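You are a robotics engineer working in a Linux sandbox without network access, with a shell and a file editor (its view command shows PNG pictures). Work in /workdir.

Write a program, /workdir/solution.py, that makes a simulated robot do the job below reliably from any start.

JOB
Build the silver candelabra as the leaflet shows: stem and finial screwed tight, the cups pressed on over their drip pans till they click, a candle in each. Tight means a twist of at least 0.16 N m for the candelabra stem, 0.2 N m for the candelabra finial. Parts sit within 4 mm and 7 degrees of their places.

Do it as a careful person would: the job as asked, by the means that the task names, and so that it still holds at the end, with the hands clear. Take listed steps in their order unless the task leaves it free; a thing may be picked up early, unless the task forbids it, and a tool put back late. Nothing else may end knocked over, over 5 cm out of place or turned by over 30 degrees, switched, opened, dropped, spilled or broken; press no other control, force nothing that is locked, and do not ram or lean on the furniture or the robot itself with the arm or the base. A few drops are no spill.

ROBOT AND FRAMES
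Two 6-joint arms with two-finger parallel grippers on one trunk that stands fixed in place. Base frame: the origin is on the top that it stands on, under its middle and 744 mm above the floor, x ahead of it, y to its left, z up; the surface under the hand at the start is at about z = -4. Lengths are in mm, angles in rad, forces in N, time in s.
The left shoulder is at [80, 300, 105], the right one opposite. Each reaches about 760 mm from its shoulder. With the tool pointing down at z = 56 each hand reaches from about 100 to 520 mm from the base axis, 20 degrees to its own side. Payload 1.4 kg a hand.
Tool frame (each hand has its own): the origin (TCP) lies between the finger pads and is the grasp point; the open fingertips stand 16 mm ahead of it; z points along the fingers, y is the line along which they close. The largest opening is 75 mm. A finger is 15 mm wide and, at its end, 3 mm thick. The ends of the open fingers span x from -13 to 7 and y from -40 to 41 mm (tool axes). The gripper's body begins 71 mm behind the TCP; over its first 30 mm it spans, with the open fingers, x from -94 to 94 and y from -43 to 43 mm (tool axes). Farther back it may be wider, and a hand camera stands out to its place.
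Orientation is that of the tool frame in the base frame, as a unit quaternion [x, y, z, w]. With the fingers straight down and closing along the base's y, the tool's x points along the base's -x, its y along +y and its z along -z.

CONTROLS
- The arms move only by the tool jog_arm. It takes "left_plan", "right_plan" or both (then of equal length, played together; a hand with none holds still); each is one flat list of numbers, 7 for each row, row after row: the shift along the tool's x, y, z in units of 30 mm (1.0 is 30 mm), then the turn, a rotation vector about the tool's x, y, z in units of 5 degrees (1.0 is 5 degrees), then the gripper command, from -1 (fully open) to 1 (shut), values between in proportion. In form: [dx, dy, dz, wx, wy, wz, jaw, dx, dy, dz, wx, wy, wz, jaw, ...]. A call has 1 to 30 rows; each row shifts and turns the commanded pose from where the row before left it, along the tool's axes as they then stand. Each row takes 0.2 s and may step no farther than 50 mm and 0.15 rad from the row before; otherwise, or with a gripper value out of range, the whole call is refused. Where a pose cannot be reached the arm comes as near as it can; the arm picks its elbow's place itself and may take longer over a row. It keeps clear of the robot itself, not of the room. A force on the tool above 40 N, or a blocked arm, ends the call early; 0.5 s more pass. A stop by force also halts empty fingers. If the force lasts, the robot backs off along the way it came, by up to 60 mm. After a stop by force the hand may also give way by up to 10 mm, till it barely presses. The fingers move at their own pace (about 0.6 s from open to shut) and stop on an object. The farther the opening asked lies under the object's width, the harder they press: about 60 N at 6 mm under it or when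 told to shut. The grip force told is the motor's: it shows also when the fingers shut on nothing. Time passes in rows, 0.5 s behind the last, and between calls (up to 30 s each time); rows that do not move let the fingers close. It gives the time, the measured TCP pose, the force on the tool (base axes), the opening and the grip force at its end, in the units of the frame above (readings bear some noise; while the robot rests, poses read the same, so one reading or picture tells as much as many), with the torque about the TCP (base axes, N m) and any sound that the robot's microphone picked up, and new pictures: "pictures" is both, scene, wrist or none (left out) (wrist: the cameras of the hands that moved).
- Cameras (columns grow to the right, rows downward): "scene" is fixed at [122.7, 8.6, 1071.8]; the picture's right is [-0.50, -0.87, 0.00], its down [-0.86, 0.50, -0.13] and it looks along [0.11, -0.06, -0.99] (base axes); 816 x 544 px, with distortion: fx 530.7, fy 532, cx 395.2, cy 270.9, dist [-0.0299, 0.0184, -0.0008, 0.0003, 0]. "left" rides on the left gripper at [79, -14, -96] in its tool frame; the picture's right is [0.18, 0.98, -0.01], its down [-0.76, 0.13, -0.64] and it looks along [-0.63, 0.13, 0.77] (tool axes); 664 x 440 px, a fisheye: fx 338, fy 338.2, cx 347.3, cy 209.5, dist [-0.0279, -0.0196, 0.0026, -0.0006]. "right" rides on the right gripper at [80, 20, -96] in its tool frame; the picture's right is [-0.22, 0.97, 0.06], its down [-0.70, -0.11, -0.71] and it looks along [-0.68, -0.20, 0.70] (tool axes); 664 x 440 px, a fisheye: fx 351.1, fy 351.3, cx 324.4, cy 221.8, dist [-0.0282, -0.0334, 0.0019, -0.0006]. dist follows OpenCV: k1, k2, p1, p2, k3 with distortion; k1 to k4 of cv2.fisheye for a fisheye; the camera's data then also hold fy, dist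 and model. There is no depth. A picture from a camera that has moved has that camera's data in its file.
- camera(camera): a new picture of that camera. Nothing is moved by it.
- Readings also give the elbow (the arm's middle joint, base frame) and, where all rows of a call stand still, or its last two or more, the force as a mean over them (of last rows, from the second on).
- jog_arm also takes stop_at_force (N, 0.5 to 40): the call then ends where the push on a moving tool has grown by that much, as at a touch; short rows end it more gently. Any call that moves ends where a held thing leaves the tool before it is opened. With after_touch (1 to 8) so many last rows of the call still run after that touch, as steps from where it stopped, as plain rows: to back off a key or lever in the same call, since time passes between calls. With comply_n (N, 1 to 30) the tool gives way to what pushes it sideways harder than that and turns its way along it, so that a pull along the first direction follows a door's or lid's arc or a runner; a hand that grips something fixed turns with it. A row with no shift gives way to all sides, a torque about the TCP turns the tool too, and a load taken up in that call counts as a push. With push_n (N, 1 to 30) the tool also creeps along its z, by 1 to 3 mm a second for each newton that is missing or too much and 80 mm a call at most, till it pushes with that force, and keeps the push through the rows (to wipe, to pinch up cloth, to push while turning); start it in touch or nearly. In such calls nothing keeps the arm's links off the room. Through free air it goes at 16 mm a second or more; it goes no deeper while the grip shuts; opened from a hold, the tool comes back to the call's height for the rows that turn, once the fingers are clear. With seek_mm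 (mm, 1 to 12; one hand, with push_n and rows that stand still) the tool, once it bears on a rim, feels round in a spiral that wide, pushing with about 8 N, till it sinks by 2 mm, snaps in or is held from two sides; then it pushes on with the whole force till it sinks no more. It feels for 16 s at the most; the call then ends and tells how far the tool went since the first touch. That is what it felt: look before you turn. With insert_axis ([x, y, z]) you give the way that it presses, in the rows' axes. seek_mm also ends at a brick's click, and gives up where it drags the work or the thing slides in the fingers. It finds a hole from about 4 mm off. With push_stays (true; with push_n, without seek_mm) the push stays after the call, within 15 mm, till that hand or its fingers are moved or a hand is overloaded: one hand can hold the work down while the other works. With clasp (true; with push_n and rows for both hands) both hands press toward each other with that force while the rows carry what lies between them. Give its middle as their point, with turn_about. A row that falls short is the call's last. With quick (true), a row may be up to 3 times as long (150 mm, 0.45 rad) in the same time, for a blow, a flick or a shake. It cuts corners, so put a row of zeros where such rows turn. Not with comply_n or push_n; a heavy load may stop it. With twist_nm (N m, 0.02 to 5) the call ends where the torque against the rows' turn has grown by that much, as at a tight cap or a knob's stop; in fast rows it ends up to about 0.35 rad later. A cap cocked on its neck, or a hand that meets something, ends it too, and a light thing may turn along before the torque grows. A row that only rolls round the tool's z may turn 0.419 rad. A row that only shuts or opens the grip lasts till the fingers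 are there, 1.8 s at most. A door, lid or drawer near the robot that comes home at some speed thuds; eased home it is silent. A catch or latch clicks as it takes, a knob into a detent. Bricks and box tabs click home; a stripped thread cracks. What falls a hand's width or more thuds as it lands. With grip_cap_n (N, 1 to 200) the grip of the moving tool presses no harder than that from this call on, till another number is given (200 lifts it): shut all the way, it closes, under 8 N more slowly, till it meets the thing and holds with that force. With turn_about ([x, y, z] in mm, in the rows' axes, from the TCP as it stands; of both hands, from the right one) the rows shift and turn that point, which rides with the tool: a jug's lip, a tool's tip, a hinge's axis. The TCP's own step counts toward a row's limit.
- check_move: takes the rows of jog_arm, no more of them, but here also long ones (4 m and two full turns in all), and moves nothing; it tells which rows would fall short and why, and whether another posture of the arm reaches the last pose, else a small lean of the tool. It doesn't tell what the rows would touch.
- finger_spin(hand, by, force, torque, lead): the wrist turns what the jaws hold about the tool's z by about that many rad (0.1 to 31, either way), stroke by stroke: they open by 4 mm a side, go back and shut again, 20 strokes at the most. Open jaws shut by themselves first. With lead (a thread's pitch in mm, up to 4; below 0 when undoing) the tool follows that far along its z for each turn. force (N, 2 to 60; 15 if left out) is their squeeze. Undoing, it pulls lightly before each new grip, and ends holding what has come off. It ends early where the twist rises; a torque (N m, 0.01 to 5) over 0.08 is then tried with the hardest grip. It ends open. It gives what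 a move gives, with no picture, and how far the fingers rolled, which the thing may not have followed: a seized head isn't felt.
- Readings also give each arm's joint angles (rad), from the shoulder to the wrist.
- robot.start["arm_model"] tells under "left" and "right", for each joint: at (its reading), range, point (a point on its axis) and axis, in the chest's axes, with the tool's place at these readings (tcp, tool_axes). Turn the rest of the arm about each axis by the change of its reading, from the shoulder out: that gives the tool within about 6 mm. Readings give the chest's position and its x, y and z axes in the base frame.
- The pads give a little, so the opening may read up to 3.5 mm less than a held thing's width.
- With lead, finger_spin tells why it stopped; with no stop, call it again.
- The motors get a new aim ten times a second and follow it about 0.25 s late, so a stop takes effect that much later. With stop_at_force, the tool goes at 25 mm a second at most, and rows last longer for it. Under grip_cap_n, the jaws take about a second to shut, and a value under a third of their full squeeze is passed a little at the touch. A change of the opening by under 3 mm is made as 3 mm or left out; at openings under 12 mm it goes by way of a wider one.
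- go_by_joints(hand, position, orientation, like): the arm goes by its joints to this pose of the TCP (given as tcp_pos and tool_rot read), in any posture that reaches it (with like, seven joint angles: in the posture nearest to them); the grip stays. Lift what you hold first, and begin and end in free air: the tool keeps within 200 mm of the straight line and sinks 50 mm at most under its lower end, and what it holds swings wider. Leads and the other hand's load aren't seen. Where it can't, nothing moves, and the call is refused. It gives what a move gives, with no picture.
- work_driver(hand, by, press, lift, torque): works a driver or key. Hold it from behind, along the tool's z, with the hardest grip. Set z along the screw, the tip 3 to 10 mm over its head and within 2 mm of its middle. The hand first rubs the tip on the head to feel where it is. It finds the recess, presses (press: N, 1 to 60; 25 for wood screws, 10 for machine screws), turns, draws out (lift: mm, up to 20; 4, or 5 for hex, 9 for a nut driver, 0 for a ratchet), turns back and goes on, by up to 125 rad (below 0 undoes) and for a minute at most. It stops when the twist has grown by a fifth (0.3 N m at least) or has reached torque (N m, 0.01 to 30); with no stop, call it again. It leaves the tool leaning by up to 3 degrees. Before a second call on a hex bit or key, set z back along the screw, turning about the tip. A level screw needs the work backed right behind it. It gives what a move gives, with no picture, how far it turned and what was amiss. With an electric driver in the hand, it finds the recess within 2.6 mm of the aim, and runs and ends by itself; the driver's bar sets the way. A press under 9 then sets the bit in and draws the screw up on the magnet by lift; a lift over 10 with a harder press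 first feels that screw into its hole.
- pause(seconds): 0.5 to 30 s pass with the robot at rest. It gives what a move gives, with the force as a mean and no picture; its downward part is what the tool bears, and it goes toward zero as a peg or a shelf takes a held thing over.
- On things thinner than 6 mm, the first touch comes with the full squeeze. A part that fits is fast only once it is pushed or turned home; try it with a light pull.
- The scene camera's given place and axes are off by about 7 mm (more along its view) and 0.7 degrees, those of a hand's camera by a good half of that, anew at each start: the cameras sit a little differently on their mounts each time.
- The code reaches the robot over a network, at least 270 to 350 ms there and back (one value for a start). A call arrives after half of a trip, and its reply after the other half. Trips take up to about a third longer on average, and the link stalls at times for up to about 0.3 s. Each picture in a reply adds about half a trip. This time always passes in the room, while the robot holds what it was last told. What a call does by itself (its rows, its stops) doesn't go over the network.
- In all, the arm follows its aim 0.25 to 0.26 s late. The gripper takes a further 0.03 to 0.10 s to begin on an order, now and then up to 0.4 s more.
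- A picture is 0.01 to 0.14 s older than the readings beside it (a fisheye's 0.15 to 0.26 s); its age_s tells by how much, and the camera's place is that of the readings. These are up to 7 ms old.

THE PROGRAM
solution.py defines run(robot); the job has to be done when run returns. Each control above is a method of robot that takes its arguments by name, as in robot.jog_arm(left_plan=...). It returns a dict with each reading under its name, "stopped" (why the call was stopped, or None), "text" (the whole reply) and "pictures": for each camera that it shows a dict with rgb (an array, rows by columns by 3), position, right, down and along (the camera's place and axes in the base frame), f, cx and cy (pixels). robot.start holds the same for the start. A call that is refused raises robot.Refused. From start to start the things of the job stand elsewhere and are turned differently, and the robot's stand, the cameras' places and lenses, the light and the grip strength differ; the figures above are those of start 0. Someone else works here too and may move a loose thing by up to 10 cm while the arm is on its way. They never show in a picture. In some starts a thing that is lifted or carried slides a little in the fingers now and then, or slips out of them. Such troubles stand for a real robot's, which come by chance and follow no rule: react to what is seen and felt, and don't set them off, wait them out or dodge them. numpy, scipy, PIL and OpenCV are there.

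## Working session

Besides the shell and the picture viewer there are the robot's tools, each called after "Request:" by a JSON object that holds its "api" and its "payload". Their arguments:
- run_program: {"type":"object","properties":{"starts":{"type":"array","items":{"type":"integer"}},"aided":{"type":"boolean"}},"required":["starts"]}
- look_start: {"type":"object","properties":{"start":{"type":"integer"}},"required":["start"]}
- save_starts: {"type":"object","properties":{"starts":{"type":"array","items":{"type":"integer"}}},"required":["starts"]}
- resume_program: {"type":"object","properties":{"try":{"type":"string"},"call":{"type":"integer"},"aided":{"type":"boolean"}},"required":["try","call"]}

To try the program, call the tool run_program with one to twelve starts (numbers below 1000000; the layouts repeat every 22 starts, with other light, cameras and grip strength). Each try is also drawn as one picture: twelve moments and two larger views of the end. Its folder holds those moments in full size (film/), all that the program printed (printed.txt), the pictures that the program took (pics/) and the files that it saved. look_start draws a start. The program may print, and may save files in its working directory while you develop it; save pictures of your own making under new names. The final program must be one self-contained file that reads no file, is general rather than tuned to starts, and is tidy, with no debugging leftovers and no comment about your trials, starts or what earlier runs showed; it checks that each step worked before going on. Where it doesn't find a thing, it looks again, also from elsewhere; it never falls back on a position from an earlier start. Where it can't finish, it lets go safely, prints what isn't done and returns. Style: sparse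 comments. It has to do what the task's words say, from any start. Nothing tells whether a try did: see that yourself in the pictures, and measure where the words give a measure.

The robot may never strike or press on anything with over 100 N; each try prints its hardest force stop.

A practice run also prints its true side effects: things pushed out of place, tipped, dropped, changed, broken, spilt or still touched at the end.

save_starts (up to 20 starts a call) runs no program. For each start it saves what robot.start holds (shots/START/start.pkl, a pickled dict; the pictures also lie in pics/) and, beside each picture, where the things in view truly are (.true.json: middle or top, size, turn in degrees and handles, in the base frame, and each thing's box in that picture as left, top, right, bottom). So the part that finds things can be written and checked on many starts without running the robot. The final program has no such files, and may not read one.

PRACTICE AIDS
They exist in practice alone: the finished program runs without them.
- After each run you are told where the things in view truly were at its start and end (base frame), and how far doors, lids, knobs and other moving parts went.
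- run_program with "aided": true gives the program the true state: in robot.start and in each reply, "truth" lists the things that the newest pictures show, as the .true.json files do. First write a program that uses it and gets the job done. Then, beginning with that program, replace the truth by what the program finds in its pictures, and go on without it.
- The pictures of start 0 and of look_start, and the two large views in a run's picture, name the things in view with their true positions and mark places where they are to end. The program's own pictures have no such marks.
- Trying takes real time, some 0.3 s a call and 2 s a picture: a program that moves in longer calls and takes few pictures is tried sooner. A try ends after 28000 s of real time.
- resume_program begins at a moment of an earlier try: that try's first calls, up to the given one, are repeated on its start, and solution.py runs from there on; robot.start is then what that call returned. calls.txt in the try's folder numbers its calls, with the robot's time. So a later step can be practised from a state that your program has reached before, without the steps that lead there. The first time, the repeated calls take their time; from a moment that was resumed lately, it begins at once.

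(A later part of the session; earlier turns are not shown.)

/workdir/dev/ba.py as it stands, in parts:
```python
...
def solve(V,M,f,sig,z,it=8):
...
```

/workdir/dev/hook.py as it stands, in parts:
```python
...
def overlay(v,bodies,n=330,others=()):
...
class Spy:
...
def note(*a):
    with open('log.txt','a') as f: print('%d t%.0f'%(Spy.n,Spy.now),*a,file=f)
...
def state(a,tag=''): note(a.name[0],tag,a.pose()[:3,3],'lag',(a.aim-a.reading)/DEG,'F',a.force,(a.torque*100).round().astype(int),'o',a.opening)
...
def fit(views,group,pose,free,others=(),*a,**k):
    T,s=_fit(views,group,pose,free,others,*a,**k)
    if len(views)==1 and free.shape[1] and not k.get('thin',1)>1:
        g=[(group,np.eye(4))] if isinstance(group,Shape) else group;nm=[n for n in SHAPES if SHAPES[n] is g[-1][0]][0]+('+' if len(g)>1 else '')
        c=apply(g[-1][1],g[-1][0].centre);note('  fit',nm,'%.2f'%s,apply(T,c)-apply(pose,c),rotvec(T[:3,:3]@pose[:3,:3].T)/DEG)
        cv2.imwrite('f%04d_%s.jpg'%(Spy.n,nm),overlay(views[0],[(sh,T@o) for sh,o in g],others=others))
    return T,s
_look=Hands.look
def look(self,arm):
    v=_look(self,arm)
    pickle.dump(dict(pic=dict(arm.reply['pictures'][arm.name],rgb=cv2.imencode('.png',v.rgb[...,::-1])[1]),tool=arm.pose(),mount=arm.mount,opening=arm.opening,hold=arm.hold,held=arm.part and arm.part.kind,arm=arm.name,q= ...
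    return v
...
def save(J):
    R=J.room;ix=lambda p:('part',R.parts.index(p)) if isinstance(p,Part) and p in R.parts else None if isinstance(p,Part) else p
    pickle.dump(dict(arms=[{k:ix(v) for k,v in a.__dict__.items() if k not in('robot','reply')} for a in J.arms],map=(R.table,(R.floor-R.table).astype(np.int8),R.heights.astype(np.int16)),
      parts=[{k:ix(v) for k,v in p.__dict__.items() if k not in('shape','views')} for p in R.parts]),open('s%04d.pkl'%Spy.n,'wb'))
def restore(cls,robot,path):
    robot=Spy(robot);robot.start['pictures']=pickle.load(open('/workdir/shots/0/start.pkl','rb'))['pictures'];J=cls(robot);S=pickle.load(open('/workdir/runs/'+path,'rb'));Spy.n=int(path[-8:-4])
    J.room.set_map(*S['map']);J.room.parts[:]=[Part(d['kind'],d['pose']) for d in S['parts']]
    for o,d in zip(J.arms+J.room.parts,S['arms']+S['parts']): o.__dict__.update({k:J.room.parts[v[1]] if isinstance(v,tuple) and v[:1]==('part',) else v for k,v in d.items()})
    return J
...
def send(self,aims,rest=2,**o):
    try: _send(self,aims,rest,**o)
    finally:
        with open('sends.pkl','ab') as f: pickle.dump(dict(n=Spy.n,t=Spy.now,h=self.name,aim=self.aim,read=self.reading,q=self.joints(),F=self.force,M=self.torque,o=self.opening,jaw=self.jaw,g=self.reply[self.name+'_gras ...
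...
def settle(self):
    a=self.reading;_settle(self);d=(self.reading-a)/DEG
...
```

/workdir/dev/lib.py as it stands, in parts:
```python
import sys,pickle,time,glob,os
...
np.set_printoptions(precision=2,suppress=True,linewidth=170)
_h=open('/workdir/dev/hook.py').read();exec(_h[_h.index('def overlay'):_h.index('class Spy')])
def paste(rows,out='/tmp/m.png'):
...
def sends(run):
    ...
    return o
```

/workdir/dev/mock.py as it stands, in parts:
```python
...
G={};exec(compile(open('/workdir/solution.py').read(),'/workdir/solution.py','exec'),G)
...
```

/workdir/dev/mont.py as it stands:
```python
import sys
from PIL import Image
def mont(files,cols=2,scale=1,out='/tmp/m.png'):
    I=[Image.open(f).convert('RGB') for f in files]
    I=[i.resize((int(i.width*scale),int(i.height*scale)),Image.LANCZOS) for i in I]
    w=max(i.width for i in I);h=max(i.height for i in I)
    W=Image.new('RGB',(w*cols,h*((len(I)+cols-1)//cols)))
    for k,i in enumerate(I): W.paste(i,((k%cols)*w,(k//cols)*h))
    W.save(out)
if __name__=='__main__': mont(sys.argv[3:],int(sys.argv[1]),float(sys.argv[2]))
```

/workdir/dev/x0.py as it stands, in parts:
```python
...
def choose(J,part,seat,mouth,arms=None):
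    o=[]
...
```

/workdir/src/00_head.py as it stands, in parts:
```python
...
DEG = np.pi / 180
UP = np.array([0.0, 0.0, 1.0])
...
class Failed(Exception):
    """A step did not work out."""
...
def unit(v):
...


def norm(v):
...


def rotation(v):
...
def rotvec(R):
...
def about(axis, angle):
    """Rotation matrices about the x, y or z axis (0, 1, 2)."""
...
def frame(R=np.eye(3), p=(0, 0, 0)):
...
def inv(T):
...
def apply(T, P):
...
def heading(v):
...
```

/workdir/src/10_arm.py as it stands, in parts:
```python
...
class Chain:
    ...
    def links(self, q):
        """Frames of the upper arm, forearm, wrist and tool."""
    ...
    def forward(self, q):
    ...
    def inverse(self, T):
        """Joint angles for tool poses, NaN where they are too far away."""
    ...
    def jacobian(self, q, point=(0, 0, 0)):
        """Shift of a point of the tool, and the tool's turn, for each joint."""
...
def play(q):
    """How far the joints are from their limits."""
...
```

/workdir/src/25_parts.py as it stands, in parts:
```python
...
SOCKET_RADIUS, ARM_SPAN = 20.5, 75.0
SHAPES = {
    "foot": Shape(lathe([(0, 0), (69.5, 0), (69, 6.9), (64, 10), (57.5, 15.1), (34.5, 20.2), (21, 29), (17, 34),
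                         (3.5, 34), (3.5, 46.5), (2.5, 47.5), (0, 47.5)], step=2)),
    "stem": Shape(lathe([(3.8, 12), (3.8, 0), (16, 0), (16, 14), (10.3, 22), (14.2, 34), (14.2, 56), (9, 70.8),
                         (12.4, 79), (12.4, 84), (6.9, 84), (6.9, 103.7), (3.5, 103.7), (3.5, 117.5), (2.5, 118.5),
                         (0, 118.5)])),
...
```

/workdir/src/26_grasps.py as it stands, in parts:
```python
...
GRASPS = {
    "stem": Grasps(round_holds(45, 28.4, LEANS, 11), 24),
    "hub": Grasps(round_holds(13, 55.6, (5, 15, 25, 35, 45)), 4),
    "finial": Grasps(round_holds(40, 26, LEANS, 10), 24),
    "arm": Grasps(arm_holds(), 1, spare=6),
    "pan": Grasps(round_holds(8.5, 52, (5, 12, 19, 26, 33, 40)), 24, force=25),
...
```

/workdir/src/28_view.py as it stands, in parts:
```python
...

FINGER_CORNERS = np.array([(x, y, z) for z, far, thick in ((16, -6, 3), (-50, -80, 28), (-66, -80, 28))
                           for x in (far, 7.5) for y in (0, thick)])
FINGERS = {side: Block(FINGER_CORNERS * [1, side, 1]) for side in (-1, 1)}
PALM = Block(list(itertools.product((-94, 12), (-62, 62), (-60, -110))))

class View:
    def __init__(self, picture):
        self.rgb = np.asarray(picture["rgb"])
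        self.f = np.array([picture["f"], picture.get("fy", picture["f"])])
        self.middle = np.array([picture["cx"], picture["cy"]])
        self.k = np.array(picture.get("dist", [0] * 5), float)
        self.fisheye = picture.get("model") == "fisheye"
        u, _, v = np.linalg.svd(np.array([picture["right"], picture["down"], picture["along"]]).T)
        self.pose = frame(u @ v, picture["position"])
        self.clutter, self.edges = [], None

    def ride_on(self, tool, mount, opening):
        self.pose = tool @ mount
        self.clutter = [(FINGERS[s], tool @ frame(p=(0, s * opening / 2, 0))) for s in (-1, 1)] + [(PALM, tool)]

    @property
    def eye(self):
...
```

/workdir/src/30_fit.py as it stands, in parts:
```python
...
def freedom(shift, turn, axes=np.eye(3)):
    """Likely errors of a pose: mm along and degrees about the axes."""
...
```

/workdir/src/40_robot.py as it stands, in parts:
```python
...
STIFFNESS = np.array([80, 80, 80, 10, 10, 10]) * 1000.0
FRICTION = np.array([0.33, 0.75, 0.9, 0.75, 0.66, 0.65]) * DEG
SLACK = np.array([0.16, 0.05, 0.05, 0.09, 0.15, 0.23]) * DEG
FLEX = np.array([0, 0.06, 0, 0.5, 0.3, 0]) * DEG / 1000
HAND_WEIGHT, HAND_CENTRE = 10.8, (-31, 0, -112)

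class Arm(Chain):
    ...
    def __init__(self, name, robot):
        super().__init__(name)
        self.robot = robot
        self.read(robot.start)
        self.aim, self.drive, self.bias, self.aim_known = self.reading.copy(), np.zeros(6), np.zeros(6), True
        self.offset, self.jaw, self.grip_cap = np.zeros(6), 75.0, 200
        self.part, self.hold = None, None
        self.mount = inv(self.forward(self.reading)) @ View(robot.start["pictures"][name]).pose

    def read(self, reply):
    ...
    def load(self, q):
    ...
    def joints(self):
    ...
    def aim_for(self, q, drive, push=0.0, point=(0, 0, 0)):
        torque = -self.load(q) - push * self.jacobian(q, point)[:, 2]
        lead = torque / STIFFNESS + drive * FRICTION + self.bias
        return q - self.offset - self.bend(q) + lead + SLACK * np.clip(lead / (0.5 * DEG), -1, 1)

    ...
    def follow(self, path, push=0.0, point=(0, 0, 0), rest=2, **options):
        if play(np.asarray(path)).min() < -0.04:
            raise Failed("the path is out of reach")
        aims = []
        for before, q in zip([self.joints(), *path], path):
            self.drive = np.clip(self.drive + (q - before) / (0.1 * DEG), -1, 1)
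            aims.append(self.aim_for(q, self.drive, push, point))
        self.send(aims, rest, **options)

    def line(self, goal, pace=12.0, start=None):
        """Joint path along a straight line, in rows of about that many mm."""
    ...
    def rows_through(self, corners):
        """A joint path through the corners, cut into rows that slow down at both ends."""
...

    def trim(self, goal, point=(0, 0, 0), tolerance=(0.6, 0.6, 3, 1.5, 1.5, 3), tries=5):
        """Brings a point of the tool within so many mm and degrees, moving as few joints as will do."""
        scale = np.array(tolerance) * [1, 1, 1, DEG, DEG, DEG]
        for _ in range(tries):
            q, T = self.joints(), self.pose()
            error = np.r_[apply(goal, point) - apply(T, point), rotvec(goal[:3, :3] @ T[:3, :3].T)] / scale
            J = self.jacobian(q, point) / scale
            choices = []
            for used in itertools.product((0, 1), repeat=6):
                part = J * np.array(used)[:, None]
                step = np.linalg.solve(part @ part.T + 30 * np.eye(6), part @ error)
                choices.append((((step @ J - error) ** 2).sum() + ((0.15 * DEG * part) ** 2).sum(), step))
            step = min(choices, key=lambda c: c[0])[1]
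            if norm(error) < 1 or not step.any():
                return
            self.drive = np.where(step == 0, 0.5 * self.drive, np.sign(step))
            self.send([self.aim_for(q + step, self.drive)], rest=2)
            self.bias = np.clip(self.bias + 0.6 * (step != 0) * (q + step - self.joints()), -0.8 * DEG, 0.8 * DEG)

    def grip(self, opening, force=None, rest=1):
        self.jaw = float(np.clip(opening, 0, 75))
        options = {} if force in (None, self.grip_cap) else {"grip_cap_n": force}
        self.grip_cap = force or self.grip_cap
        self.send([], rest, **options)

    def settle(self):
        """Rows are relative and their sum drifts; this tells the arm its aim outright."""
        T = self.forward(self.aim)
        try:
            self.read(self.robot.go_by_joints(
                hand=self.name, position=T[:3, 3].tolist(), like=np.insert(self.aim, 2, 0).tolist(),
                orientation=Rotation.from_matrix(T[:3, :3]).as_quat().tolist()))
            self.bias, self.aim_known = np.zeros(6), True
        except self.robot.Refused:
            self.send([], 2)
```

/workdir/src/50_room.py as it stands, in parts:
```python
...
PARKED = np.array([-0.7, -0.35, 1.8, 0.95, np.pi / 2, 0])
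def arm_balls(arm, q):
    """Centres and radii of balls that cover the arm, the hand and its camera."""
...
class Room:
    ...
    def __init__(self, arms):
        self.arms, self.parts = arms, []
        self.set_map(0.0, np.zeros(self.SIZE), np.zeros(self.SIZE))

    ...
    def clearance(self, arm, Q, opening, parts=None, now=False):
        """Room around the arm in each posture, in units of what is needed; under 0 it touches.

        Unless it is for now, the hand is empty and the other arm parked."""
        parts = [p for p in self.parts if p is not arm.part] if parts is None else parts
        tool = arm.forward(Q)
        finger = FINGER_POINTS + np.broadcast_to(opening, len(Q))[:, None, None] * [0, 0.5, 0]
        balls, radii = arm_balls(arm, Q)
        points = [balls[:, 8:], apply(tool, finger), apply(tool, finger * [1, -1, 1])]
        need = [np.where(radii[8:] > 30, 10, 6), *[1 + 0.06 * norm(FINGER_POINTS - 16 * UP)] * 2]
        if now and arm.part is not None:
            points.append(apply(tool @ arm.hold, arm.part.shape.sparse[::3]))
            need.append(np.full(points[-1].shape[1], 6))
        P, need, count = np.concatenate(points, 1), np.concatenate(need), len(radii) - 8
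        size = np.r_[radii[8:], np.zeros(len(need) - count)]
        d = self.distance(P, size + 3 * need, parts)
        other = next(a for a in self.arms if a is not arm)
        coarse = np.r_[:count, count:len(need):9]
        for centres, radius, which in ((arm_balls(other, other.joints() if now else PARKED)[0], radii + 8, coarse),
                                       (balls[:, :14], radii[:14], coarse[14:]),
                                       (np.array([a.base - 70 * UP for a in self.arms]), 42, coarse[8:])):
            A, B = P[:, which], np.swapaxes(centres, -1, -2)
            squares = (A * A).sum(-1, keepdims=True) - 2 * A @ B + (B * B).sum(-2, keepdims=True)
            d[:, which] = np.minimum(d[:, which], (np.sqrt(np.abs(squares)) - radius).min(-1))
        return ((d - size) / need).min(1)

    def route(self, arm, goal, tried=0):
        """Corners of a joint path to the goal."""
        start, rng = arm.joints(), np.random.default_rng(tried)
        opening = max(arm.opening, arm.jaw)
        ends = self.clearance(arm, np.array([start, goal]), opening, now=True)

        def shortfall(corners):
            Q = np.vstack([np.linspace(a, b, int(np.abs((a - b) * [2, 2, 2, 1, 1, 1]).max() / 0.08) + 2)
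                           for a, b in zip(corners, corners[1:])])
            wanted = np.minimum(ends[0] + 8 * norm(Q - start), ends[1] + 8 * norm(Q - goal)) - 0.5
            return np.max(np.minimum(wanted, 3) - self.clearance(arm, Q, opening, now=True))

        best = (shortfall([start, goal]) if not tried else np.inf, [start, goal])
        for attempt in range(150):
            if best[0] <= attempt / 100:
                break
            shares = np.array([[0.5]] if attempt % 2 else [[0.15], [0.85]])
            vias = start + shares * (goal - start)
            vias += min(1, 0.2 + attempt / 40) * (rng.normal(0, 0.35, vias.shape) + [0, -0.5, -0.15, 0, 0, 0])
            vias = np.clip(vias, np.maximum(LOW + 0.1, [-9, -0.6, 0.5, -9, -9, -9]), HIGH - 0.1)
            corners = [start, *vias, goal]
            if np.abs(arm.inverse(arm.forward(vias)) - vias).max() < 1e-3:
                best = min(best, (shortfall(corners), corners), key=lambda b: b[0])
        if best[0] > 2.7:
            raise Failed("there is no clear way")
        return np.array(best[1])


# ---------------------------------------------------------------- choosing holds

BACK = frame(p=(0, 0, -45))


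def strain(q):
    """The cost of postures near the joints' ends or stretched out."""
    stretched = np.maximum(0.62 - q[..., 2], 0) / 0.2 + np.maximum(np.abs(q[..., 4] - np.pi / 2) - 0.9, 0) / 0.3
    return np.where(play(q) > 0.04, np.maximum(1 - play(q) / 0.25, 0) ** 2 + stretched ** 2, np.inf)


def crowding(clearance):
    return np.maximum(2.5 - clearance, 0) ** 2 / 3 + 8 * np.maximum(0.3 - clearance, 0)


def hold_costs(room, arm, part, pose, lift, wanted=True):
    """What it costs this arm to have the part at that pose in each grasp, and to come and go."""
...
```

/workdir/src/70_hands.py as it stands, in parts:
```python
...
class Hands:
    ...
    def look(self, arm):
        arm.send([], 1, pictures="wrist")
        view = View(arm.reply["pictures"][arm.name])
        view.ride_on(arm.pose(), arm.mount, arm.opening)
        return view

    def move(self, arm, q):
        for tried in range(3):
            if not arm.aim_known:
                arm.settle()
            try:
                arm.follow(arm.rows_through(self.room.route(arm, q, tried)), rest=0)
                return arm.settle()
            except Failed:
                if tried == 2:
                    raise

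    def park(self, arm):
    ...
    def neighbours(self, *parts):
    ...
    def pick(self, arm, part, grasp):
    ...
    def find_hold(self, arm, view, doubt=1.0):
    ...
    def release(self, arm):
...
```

```bash
cd /workdir && cut -c1-130 runs/020_start0/log.txt | head -90; python3 dev/mont.py 6 0.8 runs/020_start0/f0*.jpg
```

```text
236 t0 screw left 6 130.0
239 t613   fit finial 0.36 [-1.2  1.8  0.1] [0. 0. 0.]
239 t613    T candelabra finial [420.0, -18.0, 172.0] 6.0 0
244 t626  stroke 0 back -0.01 tq 0.06 [-1.   1.4 42.3] [ 2.2  0.1 40.8] [-2.4  0.4 -0.1] 25.5
249 t640 !! {'stopped': 'stopped in row 17 (left hand): the torque grew by the amount asked; the commanded pose is now the measure
249 t640 l stop [419.8 -14.4 182.2] lag [0. 0. 0. 0. 0. 0.] F [ 2.  -0.5  2.8] [  9  -3 -32] o 25.5
250 t642 l more [420.2 -13.9 182.2] lag [-0.9  1.7 -2.2  2.3 -3.3 -3.6] F [-4.3  1.1 -2. ] [  0 -13  22] o 25.5
251 t644 l more [420.7 -13.7 182.8] lag [-0.9  2.2 -2.9  3.2 -3.6 -4.4] F [-5.3  0.  -2. ] [ 12 -22  48] o 25.5
257 t653   fit finial+ 0.31 [-0.4  0.4 -0.3] [ 0.   0.  -1.4]
257 t653    T candelabra foot [420.0, -18.0, 19.0] -105.0 0
257 t653    T candelabra hub [420.0, -18.0, 126.0] 79.0 0
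257 t653    T candelabra finial [420.0, -18.0, 171.0] 136.0 0
257 t653 arm left pick 0.1 both 0.2 141 [ 0.1  0.6 -0.8  1.  -0.2 -0. ]
257 t653 arm right pick 0.1 both 0.7 158 [ 0.4 -0.6  0.7  0.9  0.1 -0.4]
260 t660   fit arm 0.30 [-1.6 -0.6  0.8] [-0.2  0.4 -0.3]
264 t667   fit arm 0.26 [-2.7 -0.7  1.5] [ 2.7  2.8 -1.9]
264 t667 l picked [300.4 121.5  58.7] lag [-0.2 -1.3 -1.   0.6  0.8  0.4] F [-0.4  0.3 -2.2] [-3  2 -6] o 7.4
267 t675   fit arm 0.27 [-0.1  0.3 -0.1] [0.7 2.6 2.5]
267 t675   fit hub+ 0.20 [ 1.8 -2.1 -1.5] [0. 0. 0.]
273 t685 trim 5 [ 1.2  2.1 -2.4]
274 t686   fit arm 0.24 [ 0.1 -0.1  0.6] [-0.2 -0.4 -1.1]
274 t686   fit hub+ 0.21 [0.5 0.4 0.8] [0. 0. 0.]
274 t686    T candelabra hub [420.0, -18.0, 126.0] 79.0 0
274 t686    T candelabra arm [434.0, 39.0, 171.0] 82.0 3
274 t686    T candelabra arm [217.0, 199.0, 9.0] -108.0 90
274 t686    T candelabra arm [299.0, 266.0, 16.0] -111.0 73
274 t686    T candelabra arm [617.0, 263.0, 5.0] -153.0 82
279 t693 trim 5 [ 0.   1.1 -1.3]
280 t695    shoulder [ 1.6  0.7 23.5] tilt [-0.8 -0.1 -1.2] F [-0.6  0.9  0. ]
281 t697    r0.0 [ 1.2  1.4 18.8] tilt [-0.1  0.3 -0.9] F [-0.1  0.3  1.1]
282 t699    r0.0 [-0.2  1.4 18.7] tilt [-0.8 -0.2 -0.4] F [1.  0.4 2.4]
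283 t702    r2.0 [-1.8  1.4 18.5] tilt [-0.2 -0.  -0.8] F [ 2.  -2.5  0.9]
284 t706    r4.0 [-0.5 -0.1 18.3] tilt [-0.6 -0.  -1. ] F [ 2.2 -1.3  0.1]
285 t710    r6.0 [-0.1 -0.1 18.6] tilt [-1.1  0.1 -0.7] F [ 2.3 -2.   0.2]
289 t716    T candelabra hub [420.0, -18.0, 126.0] 79.0 0
289 t716    T candelabra arm [392.0, 27.0, 130.0] 77.0 87
289 t716    T candelabra arm [217.0, 199.0, 9.0] -108.0 90
289 t716    T candelabra arm [299.0, 266.0, 16.0] -111.0 73
289 t716    T candelabra arm [617.0, 263.0, 5.0] -153.0 82
289 t716   fit arm 0.10 [ 0.5 -0.4 -0.5] [-1.3  2.6 -0.8]
289 t716 pan left pick 0.0 both 0.3 8 [-0.5  0.7 -0.5  0.2 -0.5 -0.8]
289 t716 pan right pick 0.0 both 1.2 10 [-0.5 -0.6 -0.6  0.4  0.5 -0.8]
292 t723   fit pan 0.41 [-2. -2.  2.] [-1.1  0.6  1.2]
298 t734   fit pan 0.31 [-0.3  0.5  1.1] [1.2 1.  0.9]
298 t734 l picked [ 302.1 -199.7   64.4] lag [ 0.1 -0.1 -1.2  0.5  0.2 -0.5] F [-2.   2.9 -1.7] [0 3 2] o 50.7
301 t740   fit pan 0.33 [-1.2  1.7  0.4] [ 0.2  0.2 -1.2]
301 t740   fit arm+ 0.22 [-2.2 -1.8 -0.8] [0. 0. 0.]
304 t746 trim 2 [ 0.1 -0.1 -0.3]
305 t747   fit pan 0.32 [-0.2  0.1  0. ] [-0.1  0.  -0.1]
305 t747   fit arm+ 0.25 [ 0.8  1.9 -0.6] [0. 0. 0.]
305 t747    T candelabra arm [353.0, -257.0, 13.0] 106.0 82
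305 t747    T drip pan [222.0, -205.0, 17.0] 53.0 0
305 t747    T candelabra arm [217.0, 199.0, 9.0] -108.0 90
305 t747    T drip pan [441.0, 70.0, 187.0] 34.0 2
305 t747    T candelabra arm [299.0, 266.0, 16.0] -111.0 73
305 t747    T drip pan [381.0, -212.0, 20.0] -30.0 40
305 t747    T candelabra arm [617.0, 263.0, 5.0] -153.0 82
305 t747    T drip pan [462.0, -197.0, 17.0] 87.0 0
306 t749 trim 1 [ 0.2 -0.  -0.5]
307 t750    shoulder [ 0.2  0.4 18.5] tilt [-0.  -0.2  1.2] F [-1.5  0.2 -0.8]
308 t752    r0.0 [ 1.1  3.3 12.1] tilt [ 0.5  0.5 -0.1] F [ 1.2 -1.1  1.1]
309 t754    r0.0 [1.6 4.9 1.8] tilt [0.8 1.6 0.3] F [ 2.7 -0.7  1.3]
310 t755    r0.0 [  1.7   5.  -14.6] tilt [1.2 2.2 0.2] F [ 3.9 -2.9  1.4]
312 t758 !! {'heard': 'thud'}
314 t761    T candelabra arm [353.0, -257.0, 13.0] 106.0 82
314 t761    T drip pan [222.0, -205.0, 17.0] 53.0 0
314 t761    T candelabra arm [217.0, 199.0, 9.0] -108.0 90
314 t761    T drip pan [435.0, 85.0, 1.0] -43.0 0
314 t761    T candelabra arm [299.0, 266.0, 16.0] -111.0 73
314 t761    T drip pan [381.0, -212.0, 20.0] -30.0 40
314 t761    T candelabra arm [617.0, 263.0, 5.0] -153.0 82
314 t761    T drip pan [462.0, -197.0, 17.0] 87.0 0
314 t761   fit pan 0.04 [ 0.1  0.3 -0.4] [-0.9 -0.3  0.1]
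```

View /tmp/m.png

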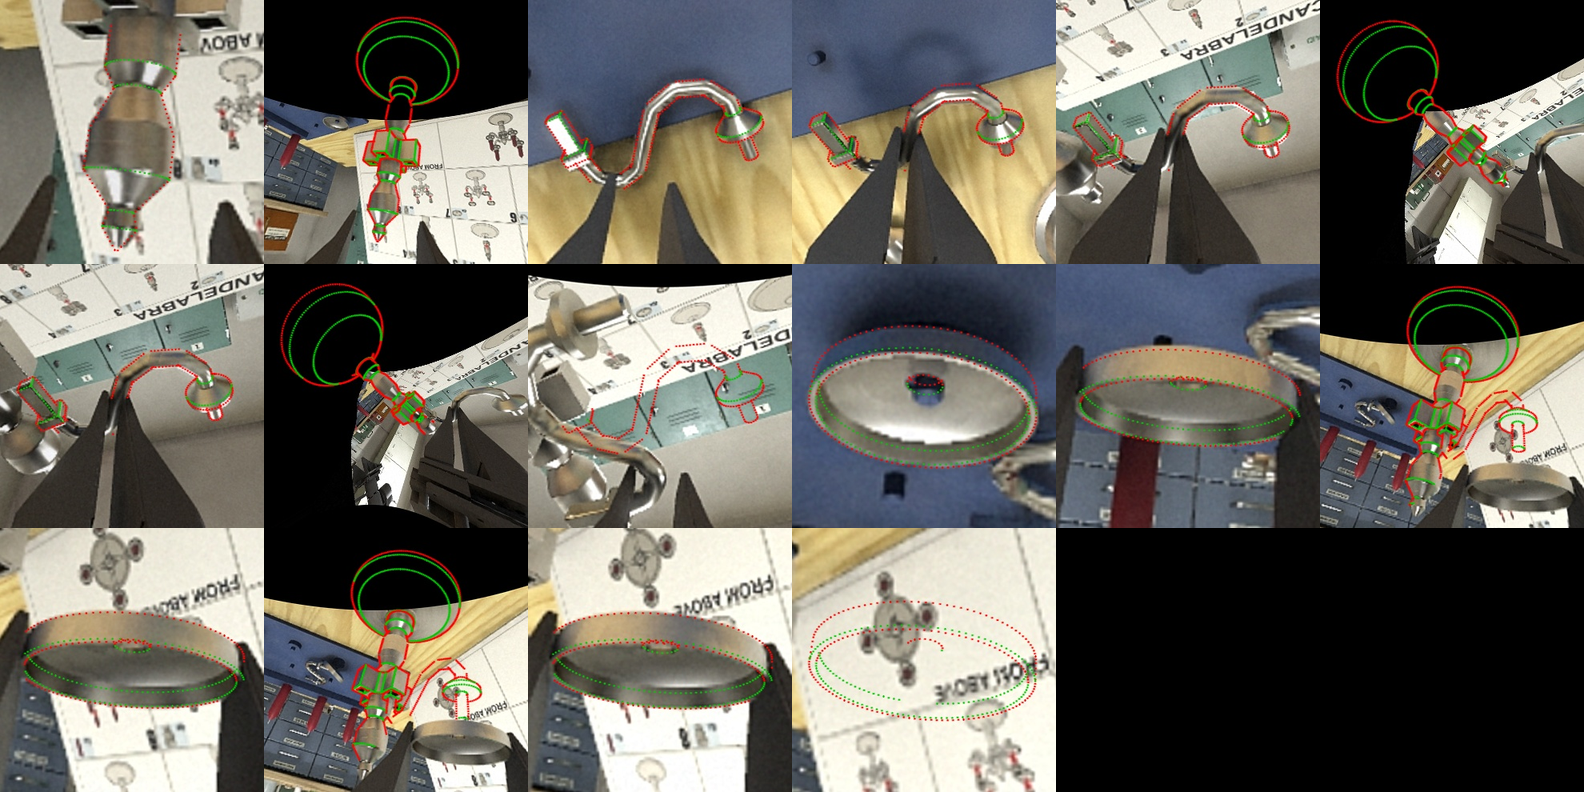

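```bash
cd /workdir && export OMP_NUM_THREADS=1
python3 - <<'EOF' | cut -c1-170
exec(open('dev/lib.py').read())
np.set_printoptions(formatter={'float':lambda v:'%4d'%round(v*100)})
S=sends('020')
for a,b in zip(S,S[1:]):
    if 268<=b['n']<=282 or 302<=b['n']<=307: print(b['n'],'daim',(b['aim']-a['aim'])/DEG,'dread',(b['read']-a['read'])/DEG,'lag',(b['aim']-b['read'])/DEG)
EOF
```

```text
268 daim [-155  431  588 -1247 -497 -364] dread [ -80  430  367 -1180 -350 -281] lag [ -38   62   84 -262 -103  -53]
269 daim [  28  -51  -62   38   64  193] dread [   0  -11    0    0   17   86] lag [ -10   22   22 -224  -57   54]
270 daim [   2  -29  -22  -19  -68  -48] dread [   0    0    0    0  -11    0] lag [  -8   -8    0 -243 -113    5]
271 daim [   5   -7  -10  -32   48  139] dread [   0    0    0    0   11   92] lag [  -3  -15  -10 -275  -76   53]
272 daim [   1   -4   -5  -16  -74 -258] dread [ -11    0    0  -23  -29 -160] lag [  10  -19  -15 -267 -121  -44]
273 daim [ -14 -123   -3  226  -59  226] dread [ -11    0    0   23    0  132] lag [   7 -143  -18  -64 -180   50]
274 daim [   0    0    0    0    0    0] dread [   0    0    0    0    0    0] lag [   7 -143  -18  -64 -180   50]
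275 daim [ -10   55   -1 -201  -21  -33] dread [ -11    0    0  -11  -23    0] lag [   9  -88  -19 -253 -179   16]
276 daim [ -12  -77   -1  202  -41   -8] dread [   0    0    0   11    0    0] lag [  -3 -165  -20  -63 -219    8]
277 daim [   4  -14    0  -48   -2 -151] dread [   0    0    0  -11  -40 -103] lag [   1 -178  -20  -99 -181  -40]
278 daim [  -1  -11    0  -30   59  258] dread [  -6   -6    0   11    0  103] lag [   5 -183  -21 -141 -121  116]
279 daim [  -7  -37    0  111  -80  -47] dread [   0  -40    0   69   -6   11] lag [  -2 -180  -21  -99 -195   58]
280 daim [   2  266    0  -64  109  -28] dread [   0    0    0   11    6    0] lag [   1   86  -20 -174  -92   30]
281 daim [ 113  105   76  116  283 -177] dread [  46   57    0   17   92  -63] lag [  68  134   56  -76   99  -84]
282 daim [   0   87   36 -124    0    0] dread [  34   92    0 -189   80  -17] lag [  34  129   92  -11   19  -67]
302 daim [  54 -269  814 -807 -167  172] dread [   6 -252  791 -710  -46   80] lag [  -2 -128   44  -72  -81   55]
303 daim [  -7  -15   -9   13  -54 -236] dread [   0  -17    0  -11  -52 -138] lag [  -8 -125   35  -48  -84  -43]
304 daim [   7  -32  -24    9   38  224] dread [   0  -40    0    0    0  109] lag [  -2 -117   11  -39  -45   72]
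305 daim [   0    0    0    0    0    0] dread [   0    0    0    0    0    0] lag [  -2 -117   11  -39  -45   72]
306 daim [   0   40  -10   10  205   54] dread [   0    6    0    0  109   52] lag [  -2  -82    1  -29   50   75]
307 daim [   2  254  -11   12  -85  -83] dread [   0   63  -11   11  -11    0] lag [   1  109    1  -28  -23   -8]
```

```bash
cd /workdir && export OMP_NUM_THREADS=1
python3 - <<'EOF' | cut -c1-170
exec(open('dev/lib.py').read())
D=[]
def tau(c,q):
    def h(q):
        u,f,w,t=c.links(q);return 12*apply(u,(0,0,132))[...,2]+10*apply(f,(120,0,55))[...,2]+4*apply(w,(50,0,-50))[...,2]+10.8*apply(t,HAND_CENTRE)[...,2]
    return -(h(q+1e-5*np.eye(6))-h(q))/1e-5/1000
for f in sorted(glob.glob('runs/0*/log.pkl')):
    L=pickle.load(open(f,'rb'));last={}
    if not isinstance(L,list): continue
    n=0
    for e in L:
        if not isinstance(e,dict) or 'qc' not in e or 'h' not in e or e['h']+'_joint angles' not in e: continue
        h=e['h'];q=np.delete(e[h+'_joint angles'],2)
        if h in last and e[h+'_grasp_force']<3 and np.shape(e['qc'])==(6,): D.append((e['qc']-q,q-last[h],tau(Chain(h),q)));n+=1
        last[h]=q
    print(f[5:8],n,end='; ')
for r in ('017','018','019','020'):
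    last={}
    for e in sends(r):
        if e['h'] in last and not e['held'] and e['g']<3 and (e['rest']>=2): D.append((e['aim']-e['read'],e['read']-last[e['h']],tau(Chain(e['h']),e['read'])))
        last[e['h']]=e['read']
lag,dq,T=map(np.array,zip(*D));print(len(D))
from scipy.optimize import least_squares
for j in range(6):
    k=np.abs(dq[:,j])>.5*DEG;s=np.sign(dq[k,j]);A=np.c_[s,s*np.abs(T[k,j]),T[k,j]];y=lag[k,j]/DEG
    x=least_squares(lambda x:np.r_[A@x-y,.01*x],np.zeros(3),loss='cauchy',f_scale=.25).x;print(j,k.sum(),x,'mad',np.median(np.abs(A@x-y)).round(2),np.percentile(T[k,j],[5,50,95]))
EOF
```

```text
003 0; Traceback (most recent call last):
  File "<stdin>", line 12, in <module>
TypeError: unsupported operand type(s) for +: 'NoneType' and 'str'
```

```bash
cd /workdir && export OMP_NUM_THREADS=1 && python3 - <<'EOF'
p='src/28_view.py';s=open(p).read()
s=s.replace('''FINGER_CORNERS = ''','''class Balls:
    def __init__(self, centres, radii):
        self.centres, self.radii = centres, radii

    def hides(self, P, eye, slack):
        C, length = self.centres - eye, norm(P - eye)[:, None]
        ahead = (P - eye) / length @ C.T
        t = np.clip(ahead, 0, length)
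        return ((C * C).sum(1) - 2 * t * ahead + t * t < (self.radii + slack) ** 2).any(1)


FINGER_CORNERS = ''',1)
s=s.replace('''    def ride_on(self, tool, mount, opening):
        self.pose = tool @ mount
        self.clutter = [(FINGERS[s], tool @ frame(p=(0, s * opening / 2, 0))) for s in (-1, 1)] + [(PALM, tool)]

''','')
s=s.replace('''

class View:''','''

def hand_bodies(tool, opening):
    return [(FINGERS[s], tool @ frame(p=(0, s * opening / 2, 0))) for s in (-1, 1)] + [(PALM, tool)]


class View:''')
open(p,'w').write(s)

p='src/40_robot.py';s=open(p).read()
s=s.replace("self.reading.copy(), np.zeros(6), np.zeros(6), True\n        self.offset","self.reading.copy(), np.zeros(6), np.zeros((2, 6)), True\n        self.offset")
s=s.replace("drive * FRICTION + self.bias","drive * FRICTION + ((1 - drive) * self.bias[0] + (1 + drive) * self.bias[1]) / 2")
s=s.replace("self.bias, self.aim_known = np.zeros(6), True","self.aim_known = True")
a=s.index("    def trim");b=s.index("    def grip")
s=s[:a]+'''    def learn(self, wanted, stuck=False):
        """After a move through free air, adapts the lead of each joint in the direction it went."""
        change = 0.6 * (wanted - self.joints()) + 0.3 * DEG * self.drive * stuck
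        self.bias = np.clip(self.bias + change * [self.drive < -0.9, self.drive > 0.9], -1.5 * DEG, 1.5 * DEG)

    def trim(self, goal, point=(0, 0, 0), tolerance=(1, 1, 2, 2, 2, 2.5), tries=5):
        """Brings a point of the tool within so many mm and degrees, moving as few joints as will do."""
        scale = np.array(tolerance) * [1, 1, 1, DEG, DEG, DEG]
        for _ in range(tries):
            q, T = self.joints(), self.pose()
            error = np.r_[apply(goal, point) - apply(T, point), rotvec(goal[:3, :3] @ T[:3, :3].T)] / scale
            parts = self.jacobian(q, point) / scale * SUBSETS[..., None]
            steps = np.linalg.solve(parts @ parts.swapaxes(1, 2) + 30 * np.eye(6), (parts @ error)[..., None])
            misses = norm((steps * parts).sum(1) - error) ** 2 + ((SCATTER[:, None] * parts) ** 2).sum((1, 2))
            step = steps[misses.argmin(), :, 0]
            if norm(error) < 1 or not step.any():
                return
            self.drive, before = np.where(step == 0, 0.4 * self.drive, np.sign(step)), self.reading
            self.send([self.aim_for(q + step, self.drive)], rest=2)
            self.learn(q + step, np.abs(self.reading - before) < 0.03 * DEG)

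'''+s[b:]
s=s.replace("HAND_WEIGHT, HAND","SCATTER = np.array([0.08, 0.25, 0.25, 0.2, 0.2, 0.15]) * DEG\nSUBSETS = np.array(list(itertools.product((0, 1), repeat=6)))\nHAND_WEIGHT, HAND",1)
s=s.replace("[0.33, 0.75, 0.9, 0.75, 0.66, 0.65]","[0.33, 1.0, 0.9, 0.75, 0.7, 0.55]")
open(p,'w').write(s)

p='src/50_room.py';s=open(p).read()
s=s.replace("""        for centres, radius, which in ((arm_balls(other, other.joints() if now else PARKED)[0], radii + 8, coarse),
""","""        postures = np.array([other.joints(), *other.next_postures] if now else [PARKED])
        theirs = arm_balls(other, postures)[0].reshape(-1, 3)
        for centres, radius, which in ((theirs, np.tile(radii, len(postures)) + 8, coarse),
""")
s=s.replace("""        return np.array(best[1])
""","""        return np.array(best[1])

    def viewpoints(self, arm, focus, rate, near=140, far=340):
        \"\"\"Clear postures whose camera has the focus in view, best first, and their costs.\"\"\"
        count = 3000
        Q = self.rng.uniform([-0.8, 0.2, 1.5, -0.3, 0.6, -1.3], [0.8, 0.2, 1.5, 1.9, 2.54, 1.3], (count, 6))
        Q[:, 0] += arm.side * heading(focus - arm.base)
        R = (arm.forward(Q) @ arm.mount)[:, :3, :3]
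        ray = unit(self.rng.uniform([-0.45, -0.35, 1], [0.45, -0.05, 1], (count, 3)))
        eyes = focus - (R @ ray[..., None])[..., 0] * self.rng.uniform(near, far, (count, 1))
        Q = arm.inverse(frame(R, eyes) @ inv(arm.mount))
        cost = np.nan_to_num(rate(eyes) + strain(Q) + 0.1 * norm(Q - arm.joints()), nan=np.inf)
        best = np.argsort(cost)[:min(300, (cost < 50).sum())]
        Q, eyes, cost = Q[best], eyes[best], cost[best]
        room = self.clearance(arm, Q, arm.opening, now=True) if len(Q) else cost
        cost = cost + 0.3 * np.maximum(5 - room, 0)
        best = np.argsort(np.where(room > 2.9, cost, np.inf))[:(room > 2.9).sum()]
        return Q[best], eyes[best], cost[best]
""")
s=s.replace("self.arms, self.parts = arms, []","self.arms, self.parts, self.rng = arms, [], np.random.default_rng(1)")
open(p,'w').write(s)
p='src/40_robot.py';s=open(p).read()
s=s.replace("self.part, self.hold = None, None","self.part, self.hold, self.next_postures = None, None, []")
open(p,'w').write(s)

p='src/70_hands.py';s=open(p).read()
s=s.replace('''        view.ride_on(arm.pose(), arm.mount, arm.opening)
        return view
''','''        other = self.other(arm)
        view.pose = arm.pose() @ arm.mount
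        view.clutter = [*hand_bodies(arm.pose(), arm.opening), *hand_bodies(other.pose(), other.opening),
                        (Balls(*arm_balls(other, other.joints())), np.eye(4))]
        return view

    def other(self, arm):
        return next(a for a in self.arms if a is not arm)
''')
s=s.replace('''            try:
                arm.follow(arm.rows_through(self.room.route(arm, q, tried)), rest=0)
                return arm.settle()
''','''            try:
                arm.bias *= np.exp(-2 * norm(q - arm.joints()))
                arm.follow(arm.rows_through(self.room.route(arm, q, tried)), rest=0)
                arm.settle()
                return arm.learn(q)
''')
open(p,'w').write(s)
EOF
cat > src/80_joining.py <<'EOF'


# ---------------------------------------------------------------- putting parts together

# For each kind: where it sits on its host, how deep it goes in, how far above its place
# it comes to rest by itself, the height of its lower end, and whether that end is a peg.
JOINTS = {"stem": ((0, 0, 34), 13.5, 5.5, 0, False),
          "hub": ((0, 0, 85), 18.7, 0, 0, False),
          "finial": ((0, 0, 22), 11.5, 6.5, 0, False),
          "arm": ((SOCKET_RADIUS, 0, 22), 18.5, 0, -18.5, True),
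          "pan": ((ARM_SPAN, 0, 25), 16.5, 0, 0, False),
          "cup": ((ARM_SPAN, 0, 27.7), 13.8, 4, 0, False),
          "candle": ((0, 0, 22), 18.5, 0, 0, True)}
HOVER = 22.0


class Seat:
    def __init__(self, kind, host, turn=0.0):
        place, self.depth, self.proud, end, self.peg = JOINTS[kind]
        self.kind, self.host, self.tip = kind, host, end * UP
        self.offset = frame(about(2, turn)) @ frame(p=place)

    @property
    def pose(self):
        return self.host.pose @ self.offset

    @property
    def mouth(self):
        return apply(self.pose, self.tip + self.depth * UP)

    def above(self):
        """Where the part waits before it goes in; the arms keep away from the finial."""
        return self.pose @ frame(p=(8 * (self.kind == "arm"), 0, self.depth + HOVER + 12 * (self.kind == "hub")))

    def miss(self, pose):
        """Where the part's lower end is, seen from where it belongs."""
        return apply(inv(self.pose) @ pose, self.tip) - self.tip


class Fitter(Hands):
    def built(self):
        return [p for p in self.room.parts if p.placed]

    def locate(self, views, seat, free, others=()):
        """How the candelabra lies off where it was thought to be, judged near the seat."""
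        near = [p for p in self.built() if p is seat.host or norm(p.centre - seat.mouth) < 70]
        hiding = [p.body for p in self.built() if p not in near]
        return fit(views, [p.body for p in near], np.eye(4), free, [*hiding, *others], seat.mouth)

    def shift_built(self, change):
        for part in self.built():
            part.pose = change @ part.pose

    def watch(self, arm, seat):
        """Brings the other hand's camera to where it sees the joint from the side."""
        helper, focus = self.other(arm), seat.mouth
        tool = seat.pose @ frame(p=seat.depth * UP) @ inv(arm.hold)
        own = unit(apply(tool, arm.mount[:3, 3]) - focus)
        seated = seat.pose @ inv(arm.hold)
        arm.next_postures = [q for q in arm.inverse(np.array([seated, seated @ BACK])) if play(q) > -0.5]

        def rate(eyes):
            way = unit(eyes - focus)
            return norm(eyes - focus) / 150 + 4 * (way @ own) ** 4 + 4 * (way[:, 2] - 0.5) ** 2

        Q, eyes, cost = (a[:25] for a in self.room.viewpoints(helper, focus, rate))
        if not len(Q):
            return None
        points = focus + np.array(list(itertools.product((-12, 12), (-12, 12), (-14, 0, 14, 28))))
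        bodies = [*hand_bodies(tool, arm.opening), (Balls(*arm_balls(arm, arm.joints())), np.eye(4)),
                  *(p.body for p in self.built() if p is not seat.host)]
        hidden = [np.mean(np.any([s.hides(apply(inv(T), points), apply(inv(T), eye), 1.0) for s, T in bodies], 0))
                  for eye in eyes]
        self.move(helper, Q[np.argmin(cost + 5 * np.array(hidden))])
        return helper

    def gauge(self, arm, helper, seat, doubt=1.0):
        """Measures the held part and its seat against each other."""
        part, own = arm.part, self.look(arm)
        self.find_hold(arm, own, doubt)
        change, score = self.locate([own], seat, freedom(1.5 * doubt, 0), [part.body])
        self.shift_built(change)
        if helper:
            side = self.look(helper)
            for shift, turn in ((4, 1.5), (1, 0.5)):
                side.pose = inv(self.locate([side], seat, freedom(shift, 0.3), [part.body])[0]) @ side.pose
                change, score = self.locate([own, side], seat, freedom(0.7, [0.3, 0.3, turn]), [part.body])
                self.shift_built(change)
            part.pose = fit([own, side], part.shape, part.pose, freedom(2.5, 2.5), self.neighbours(part))[0]
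            arm.hold = inv(arm.pose()) @ part.pose
        return score

    def engage(self, arm, helper, seat, attempt):
        """Lands the part tilted a little short of the mouth and slides it till its edge catches."""
        turn = (attempt % 2 - 0.5) * np.pi / 2
        if seat.kind != "arm":
            turn = heading(seat.mouth - arm.base) - heading(seat.pose[:3, 0]) + (attempt * 3 + 1) * np.pi / 2
        way = about(2, turn)[:, 0]
        lean = np.cross(UP, way) * (7 if seat.peg else -7) * DEG

        def tool(aside, height, leaning):
            where = seat.tip + aside + (seat.depth + height) * UP
            return seat.pose @ frame(rotation(lean * leaning), where) @ frame(p=-seat.tip) @ inv(arm.hold)

        def tip():
            return apply(arm.hold, seat.tip)

        for height in (24, 3.5) if seat.kind == "hub" and not attempt else (3.5,):
            start = tool(-2.5 * way * (seat.kind != "hub"), height, 1)
            arm.follow(arm.line(start, 5))
            arm.learn(arm.inverse(start))
            arm.trim(start, tip(), (2, 2, 2, 3, 3, 3), 2)
        self.gauge(arm, helper, seat, 0.6)
        arm.trim(tool(-2.5 * way, 3, 1), tip())
        self.report(arm, seat, "start")
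        here = seat.miss(arm.pose() @ arm.hold)
        landing = np.linspace(here[2] - seat.depth, -2, 5)[1:]
        path = [tool(-2.5 * way, h, 1) for h in landing] + [tool(s * way, -1, 1) for s in np.linspace(-2.5, 6, 9)]
        arm.follow(arm.inverse(np.array(path)), np.r_[0, 0, 0, 0.5, 1.5, [2] * 8], tip(), rest=0)
        self.report(arm, seat, "slid")
        here = seat.miss(arm.pose() @ arm.hold)
        aside, height = here * [1, 1, 0], here[2] - seat.depth
        path = [tool(aside + 3 * (1 - t) * way, height - 1 - 3 * t, 1 - t) for t in np.linspace(0, 1, 7)[1:]]
        arm.follow(arm.inverse(np.array(path)), 2, tip(), rest=1)
        self.report(arm, seat, "upright")
        here = seat.miss(arm.pose() @ arm.hold)
        if here[2] < seat.depth - 2.8 and norm(here[:2]) < 5:
            return True
        arm.follow(arm.line(tool(here * [1, 1, 0], 6, 0), 4), rest=0)
        return False

    def sink(self, arm, seat, push=3.0):
        """Pushes the engaged part down, rocking it where it sticks. Returns how high it stays."""
        rocking = 0
        for _ in range(12):
            before = seat.miss(arm.pose() @ arm.hold)
            t = np.linspace(0, 1, 13 if rocking else 5)[1:, None]
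            circle = np.c_[np.cos(3 * np.pi * t), np.sin(3 * np.pi * t), 0 * t] * np.minimum(1, 5 * t * (1 - t) * 1.5)
            step = np.clip(before[2] - seat.proud + 1, 1, 3 if rocking else 7)
            poses = frame(rotation(circle * rocking * 2 * DEG), seat.tip + before - step * t * UP) @ frame(p=-seat.tip)
            arm.follow(arm.inverse(seat.pose @ poses @ inv(arm.hold)), push + rocking, apply(arm.hold, seat.tip), 1)
            self.report(arm, seat, f"sink {rocking}")
            height = seat.miss(arm.pose() @ arm.hold)[2]
            if height < before[2] - 1.2:
                rocking = 0
            elif height < seat.proud + 1.5 or rocking == 2:
                break
            else:
                rocking += 1
            if height < -4:
                break
        return height
EOF
python3 - <<'EOF'
p='/workdir/src/40_robot.py';s=open(p).read()
s=s.replace("""        for before, q in zip([self.joints(), *path], path):""","""        for before, q, force in zip([self.joints(), *path], path, np.broadcast_to(push, len(path))):""").replace("self.aim_for(q, self.drive, push, point))","self.aim_for(q, self.drive, force, point))")
open(p,'w').write(s)
p='/workdir/dev/hook.py';s=open(p).read()
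a=s.index("    if len(views)==1 and");b=s.index("    return T,s")
s=s[:a]+'''    if len(views)<3 and free.shape[1] and not k.get('thin',1)>1:
        g=[(group,np.eye(4))] if isinstance(group,Shape) else group;nm=[n for n in SHAPES if SHAPES[n] is g[-1][0]][0] if isinstance(group,Shape) else 'host'
        c=apply(g[-1][1],g[-1][0].centre);note('  fit%d'%len(views),nm,'%.2f'%s,apply(T,c)-apply(pose,c),rotvec(T[:3,:3]@pose[:3,:3].T)/DEG)
        for v in views: cv2.imwrite('f%04d_%s.jpg'%(getattr(v,'n',0),nm),overlay(v,[(sh,T@o) for sh,o in g],others=others))
'''+s[b:]
s=s.replace("    v=_look(self,arm)\n","    v=_look(self,arm);v.n=Spy.n\n").replace("offset=arm.offset,","offset=arm.offset,q2=self.other(arm).joints(),o2=self.other(arm).opening,")
s+='''def report(self,arm,seat,t): p=arm.pose()@arm.hold;note('  ',t,seat.miss(p),'tilt',rotvec(seat.pose[:3,:3].T@p[:3,:3])/DEG,'F',arm.force)
Fitter.report=report
'''
open(p,'w').write(s)
EOF
cat >> dev/x0.py <<'EOF'
def fetch(J,part,seat,arms=None):
    for a in J.arms: a.next_postures=[]
    arm,g,h=choose(J,part,seat.pose,seat.depth,arms);J.park(J.other(arm));J.pick(arm,part,g);state(arm,'picked');G=GRASPS[part.kind].poses
    arm.hold=arm.hold@G[g]@inv(G[h]);J.move(arm,arm.inverse(seat.above()@inv(arm.hold)));save(J);return arm
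def join(J,arm,seat):
    helper=J.watch(arm,seat);note('helper eye',apply(helper.pose(),helper.mount[:3,3])-seat.mouth,'own',apply(arm.pose(),arm.mount[:3,3])-seat.mouth);J.gauge(arm,helper,seat)
    for i in range(4):
        if J.engage(arm,helper,seat,i): break
    else: raise Failed('no')
    J.sink(arm,seat);J.gauge(arm,helper,seat);J.report(arm,seat,'seen');save(J)
def leave(J,arm,seat):
    part=arm.part;J.release(arm);V=[J.look(arm),J.look(J.other(arm))];J.shift_built(J.locate(V[:1],seat,freedom(1.5,0),[part.body])[0])
    V[1].pose=inv(J.locate(V[1:],seat,freedom(4,.3),[part.body])[0])@V[1].pose
    part.pose=fit(V,part.shape,seat.pose,freedom([1,1,3],2),J.neighbours(part))[0];part.placed=True;save(J)
    for t in Spy.truth:
        if t['centre'][2]>100 and t['name'][-3:] not in('ial','tem'): note('   T',t['name'],t['centre'],t['yaw'],t['tilt'])
EOF
cat > dev/x2.py <<'EOF'
def run(robot):
    J=restore(Fitter,robot,'020_start0/s0257.pkl');P=J.room.parts;foot,stem,hub,fin=P[:4];L,R=J.arms
    for a in J.arms: a.bias=np.zeros((2,6))
    for p in P[:4]: p.placed=True
    hub.pose=frame(about(2,heading(hub.pose[:3,0])),apply(stem.pose,85*UP));fin.pose=hub.pose@frame(p=22*UP)
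    b=[p for p in P if p.kind=='arm'][1];s=Seat('arm',hub,np.pi/2);a=fetch(J,b,s);join(J,a,s);leave(J,a,s)
    p=[p for p in P if p.kind=='pan'][0];s=Seat('pan',b);a=fetch(J,p,s);join(J,a,s);leave(J,a,s)
    p=[p for p in P if p.kind=='cup'][0];s=Seat('cup',b);a=fetch(J,p,s);join(J,a,s)
EOF
sed -i "s/^G\['_fit'\]=.*/&;_e=G['Fitter'].engage;G['Fitter'].engage=lambda *a:_e(*a) or True/" dev/mock.py
sh dev/build.sh x0 x2 && python3 dev/mock.py 020_start0/s0257.pkl 2>&1 | tail -8;grep "pick \|helper" /tmp/mock/log.txt | cut -c1-170 | head
```

```text
mock ok
257 t0 arm left pick 0.1 both 0.2 141 [ 0.1  0.6 -0.8  1.  -0.2  0. ]
257 t0 arm right pick 0.1 both 0.8 158 [ 0.4 -0.6  0.7  0.9  0.1 -0.4]
270 t24 helper eye [-145.9 -109.8   84.9] own [-92.2  86.3 -13.7]
294 t62 pan left pick 0.0 both 0.2 6 [-0.8  0.4 -0.4  0.4 -0.2 -0.9]
294 t62 pan right pick 0.0 both 0.5 10 [-0.6 -0.4 -0.6  0.5  0.4 -0.8]
309 t89 helper eye [-123.2 -199.9   46.1] own [-119.6   43.6   95.8]
333 t126 cup left pick 0.0 both 1.8 16 [-0.1  0.1 -1.   0.5 -0.8 -0.2]
333 t126 cup right pick 0.0 both 0.9 8 [-0.1 -0.5 -0.8  0.2  0.8 -0.5]
348 t155 helper eye [-106.8   56.4   70.7] own [ -40.8 -130.3   42.5]
```

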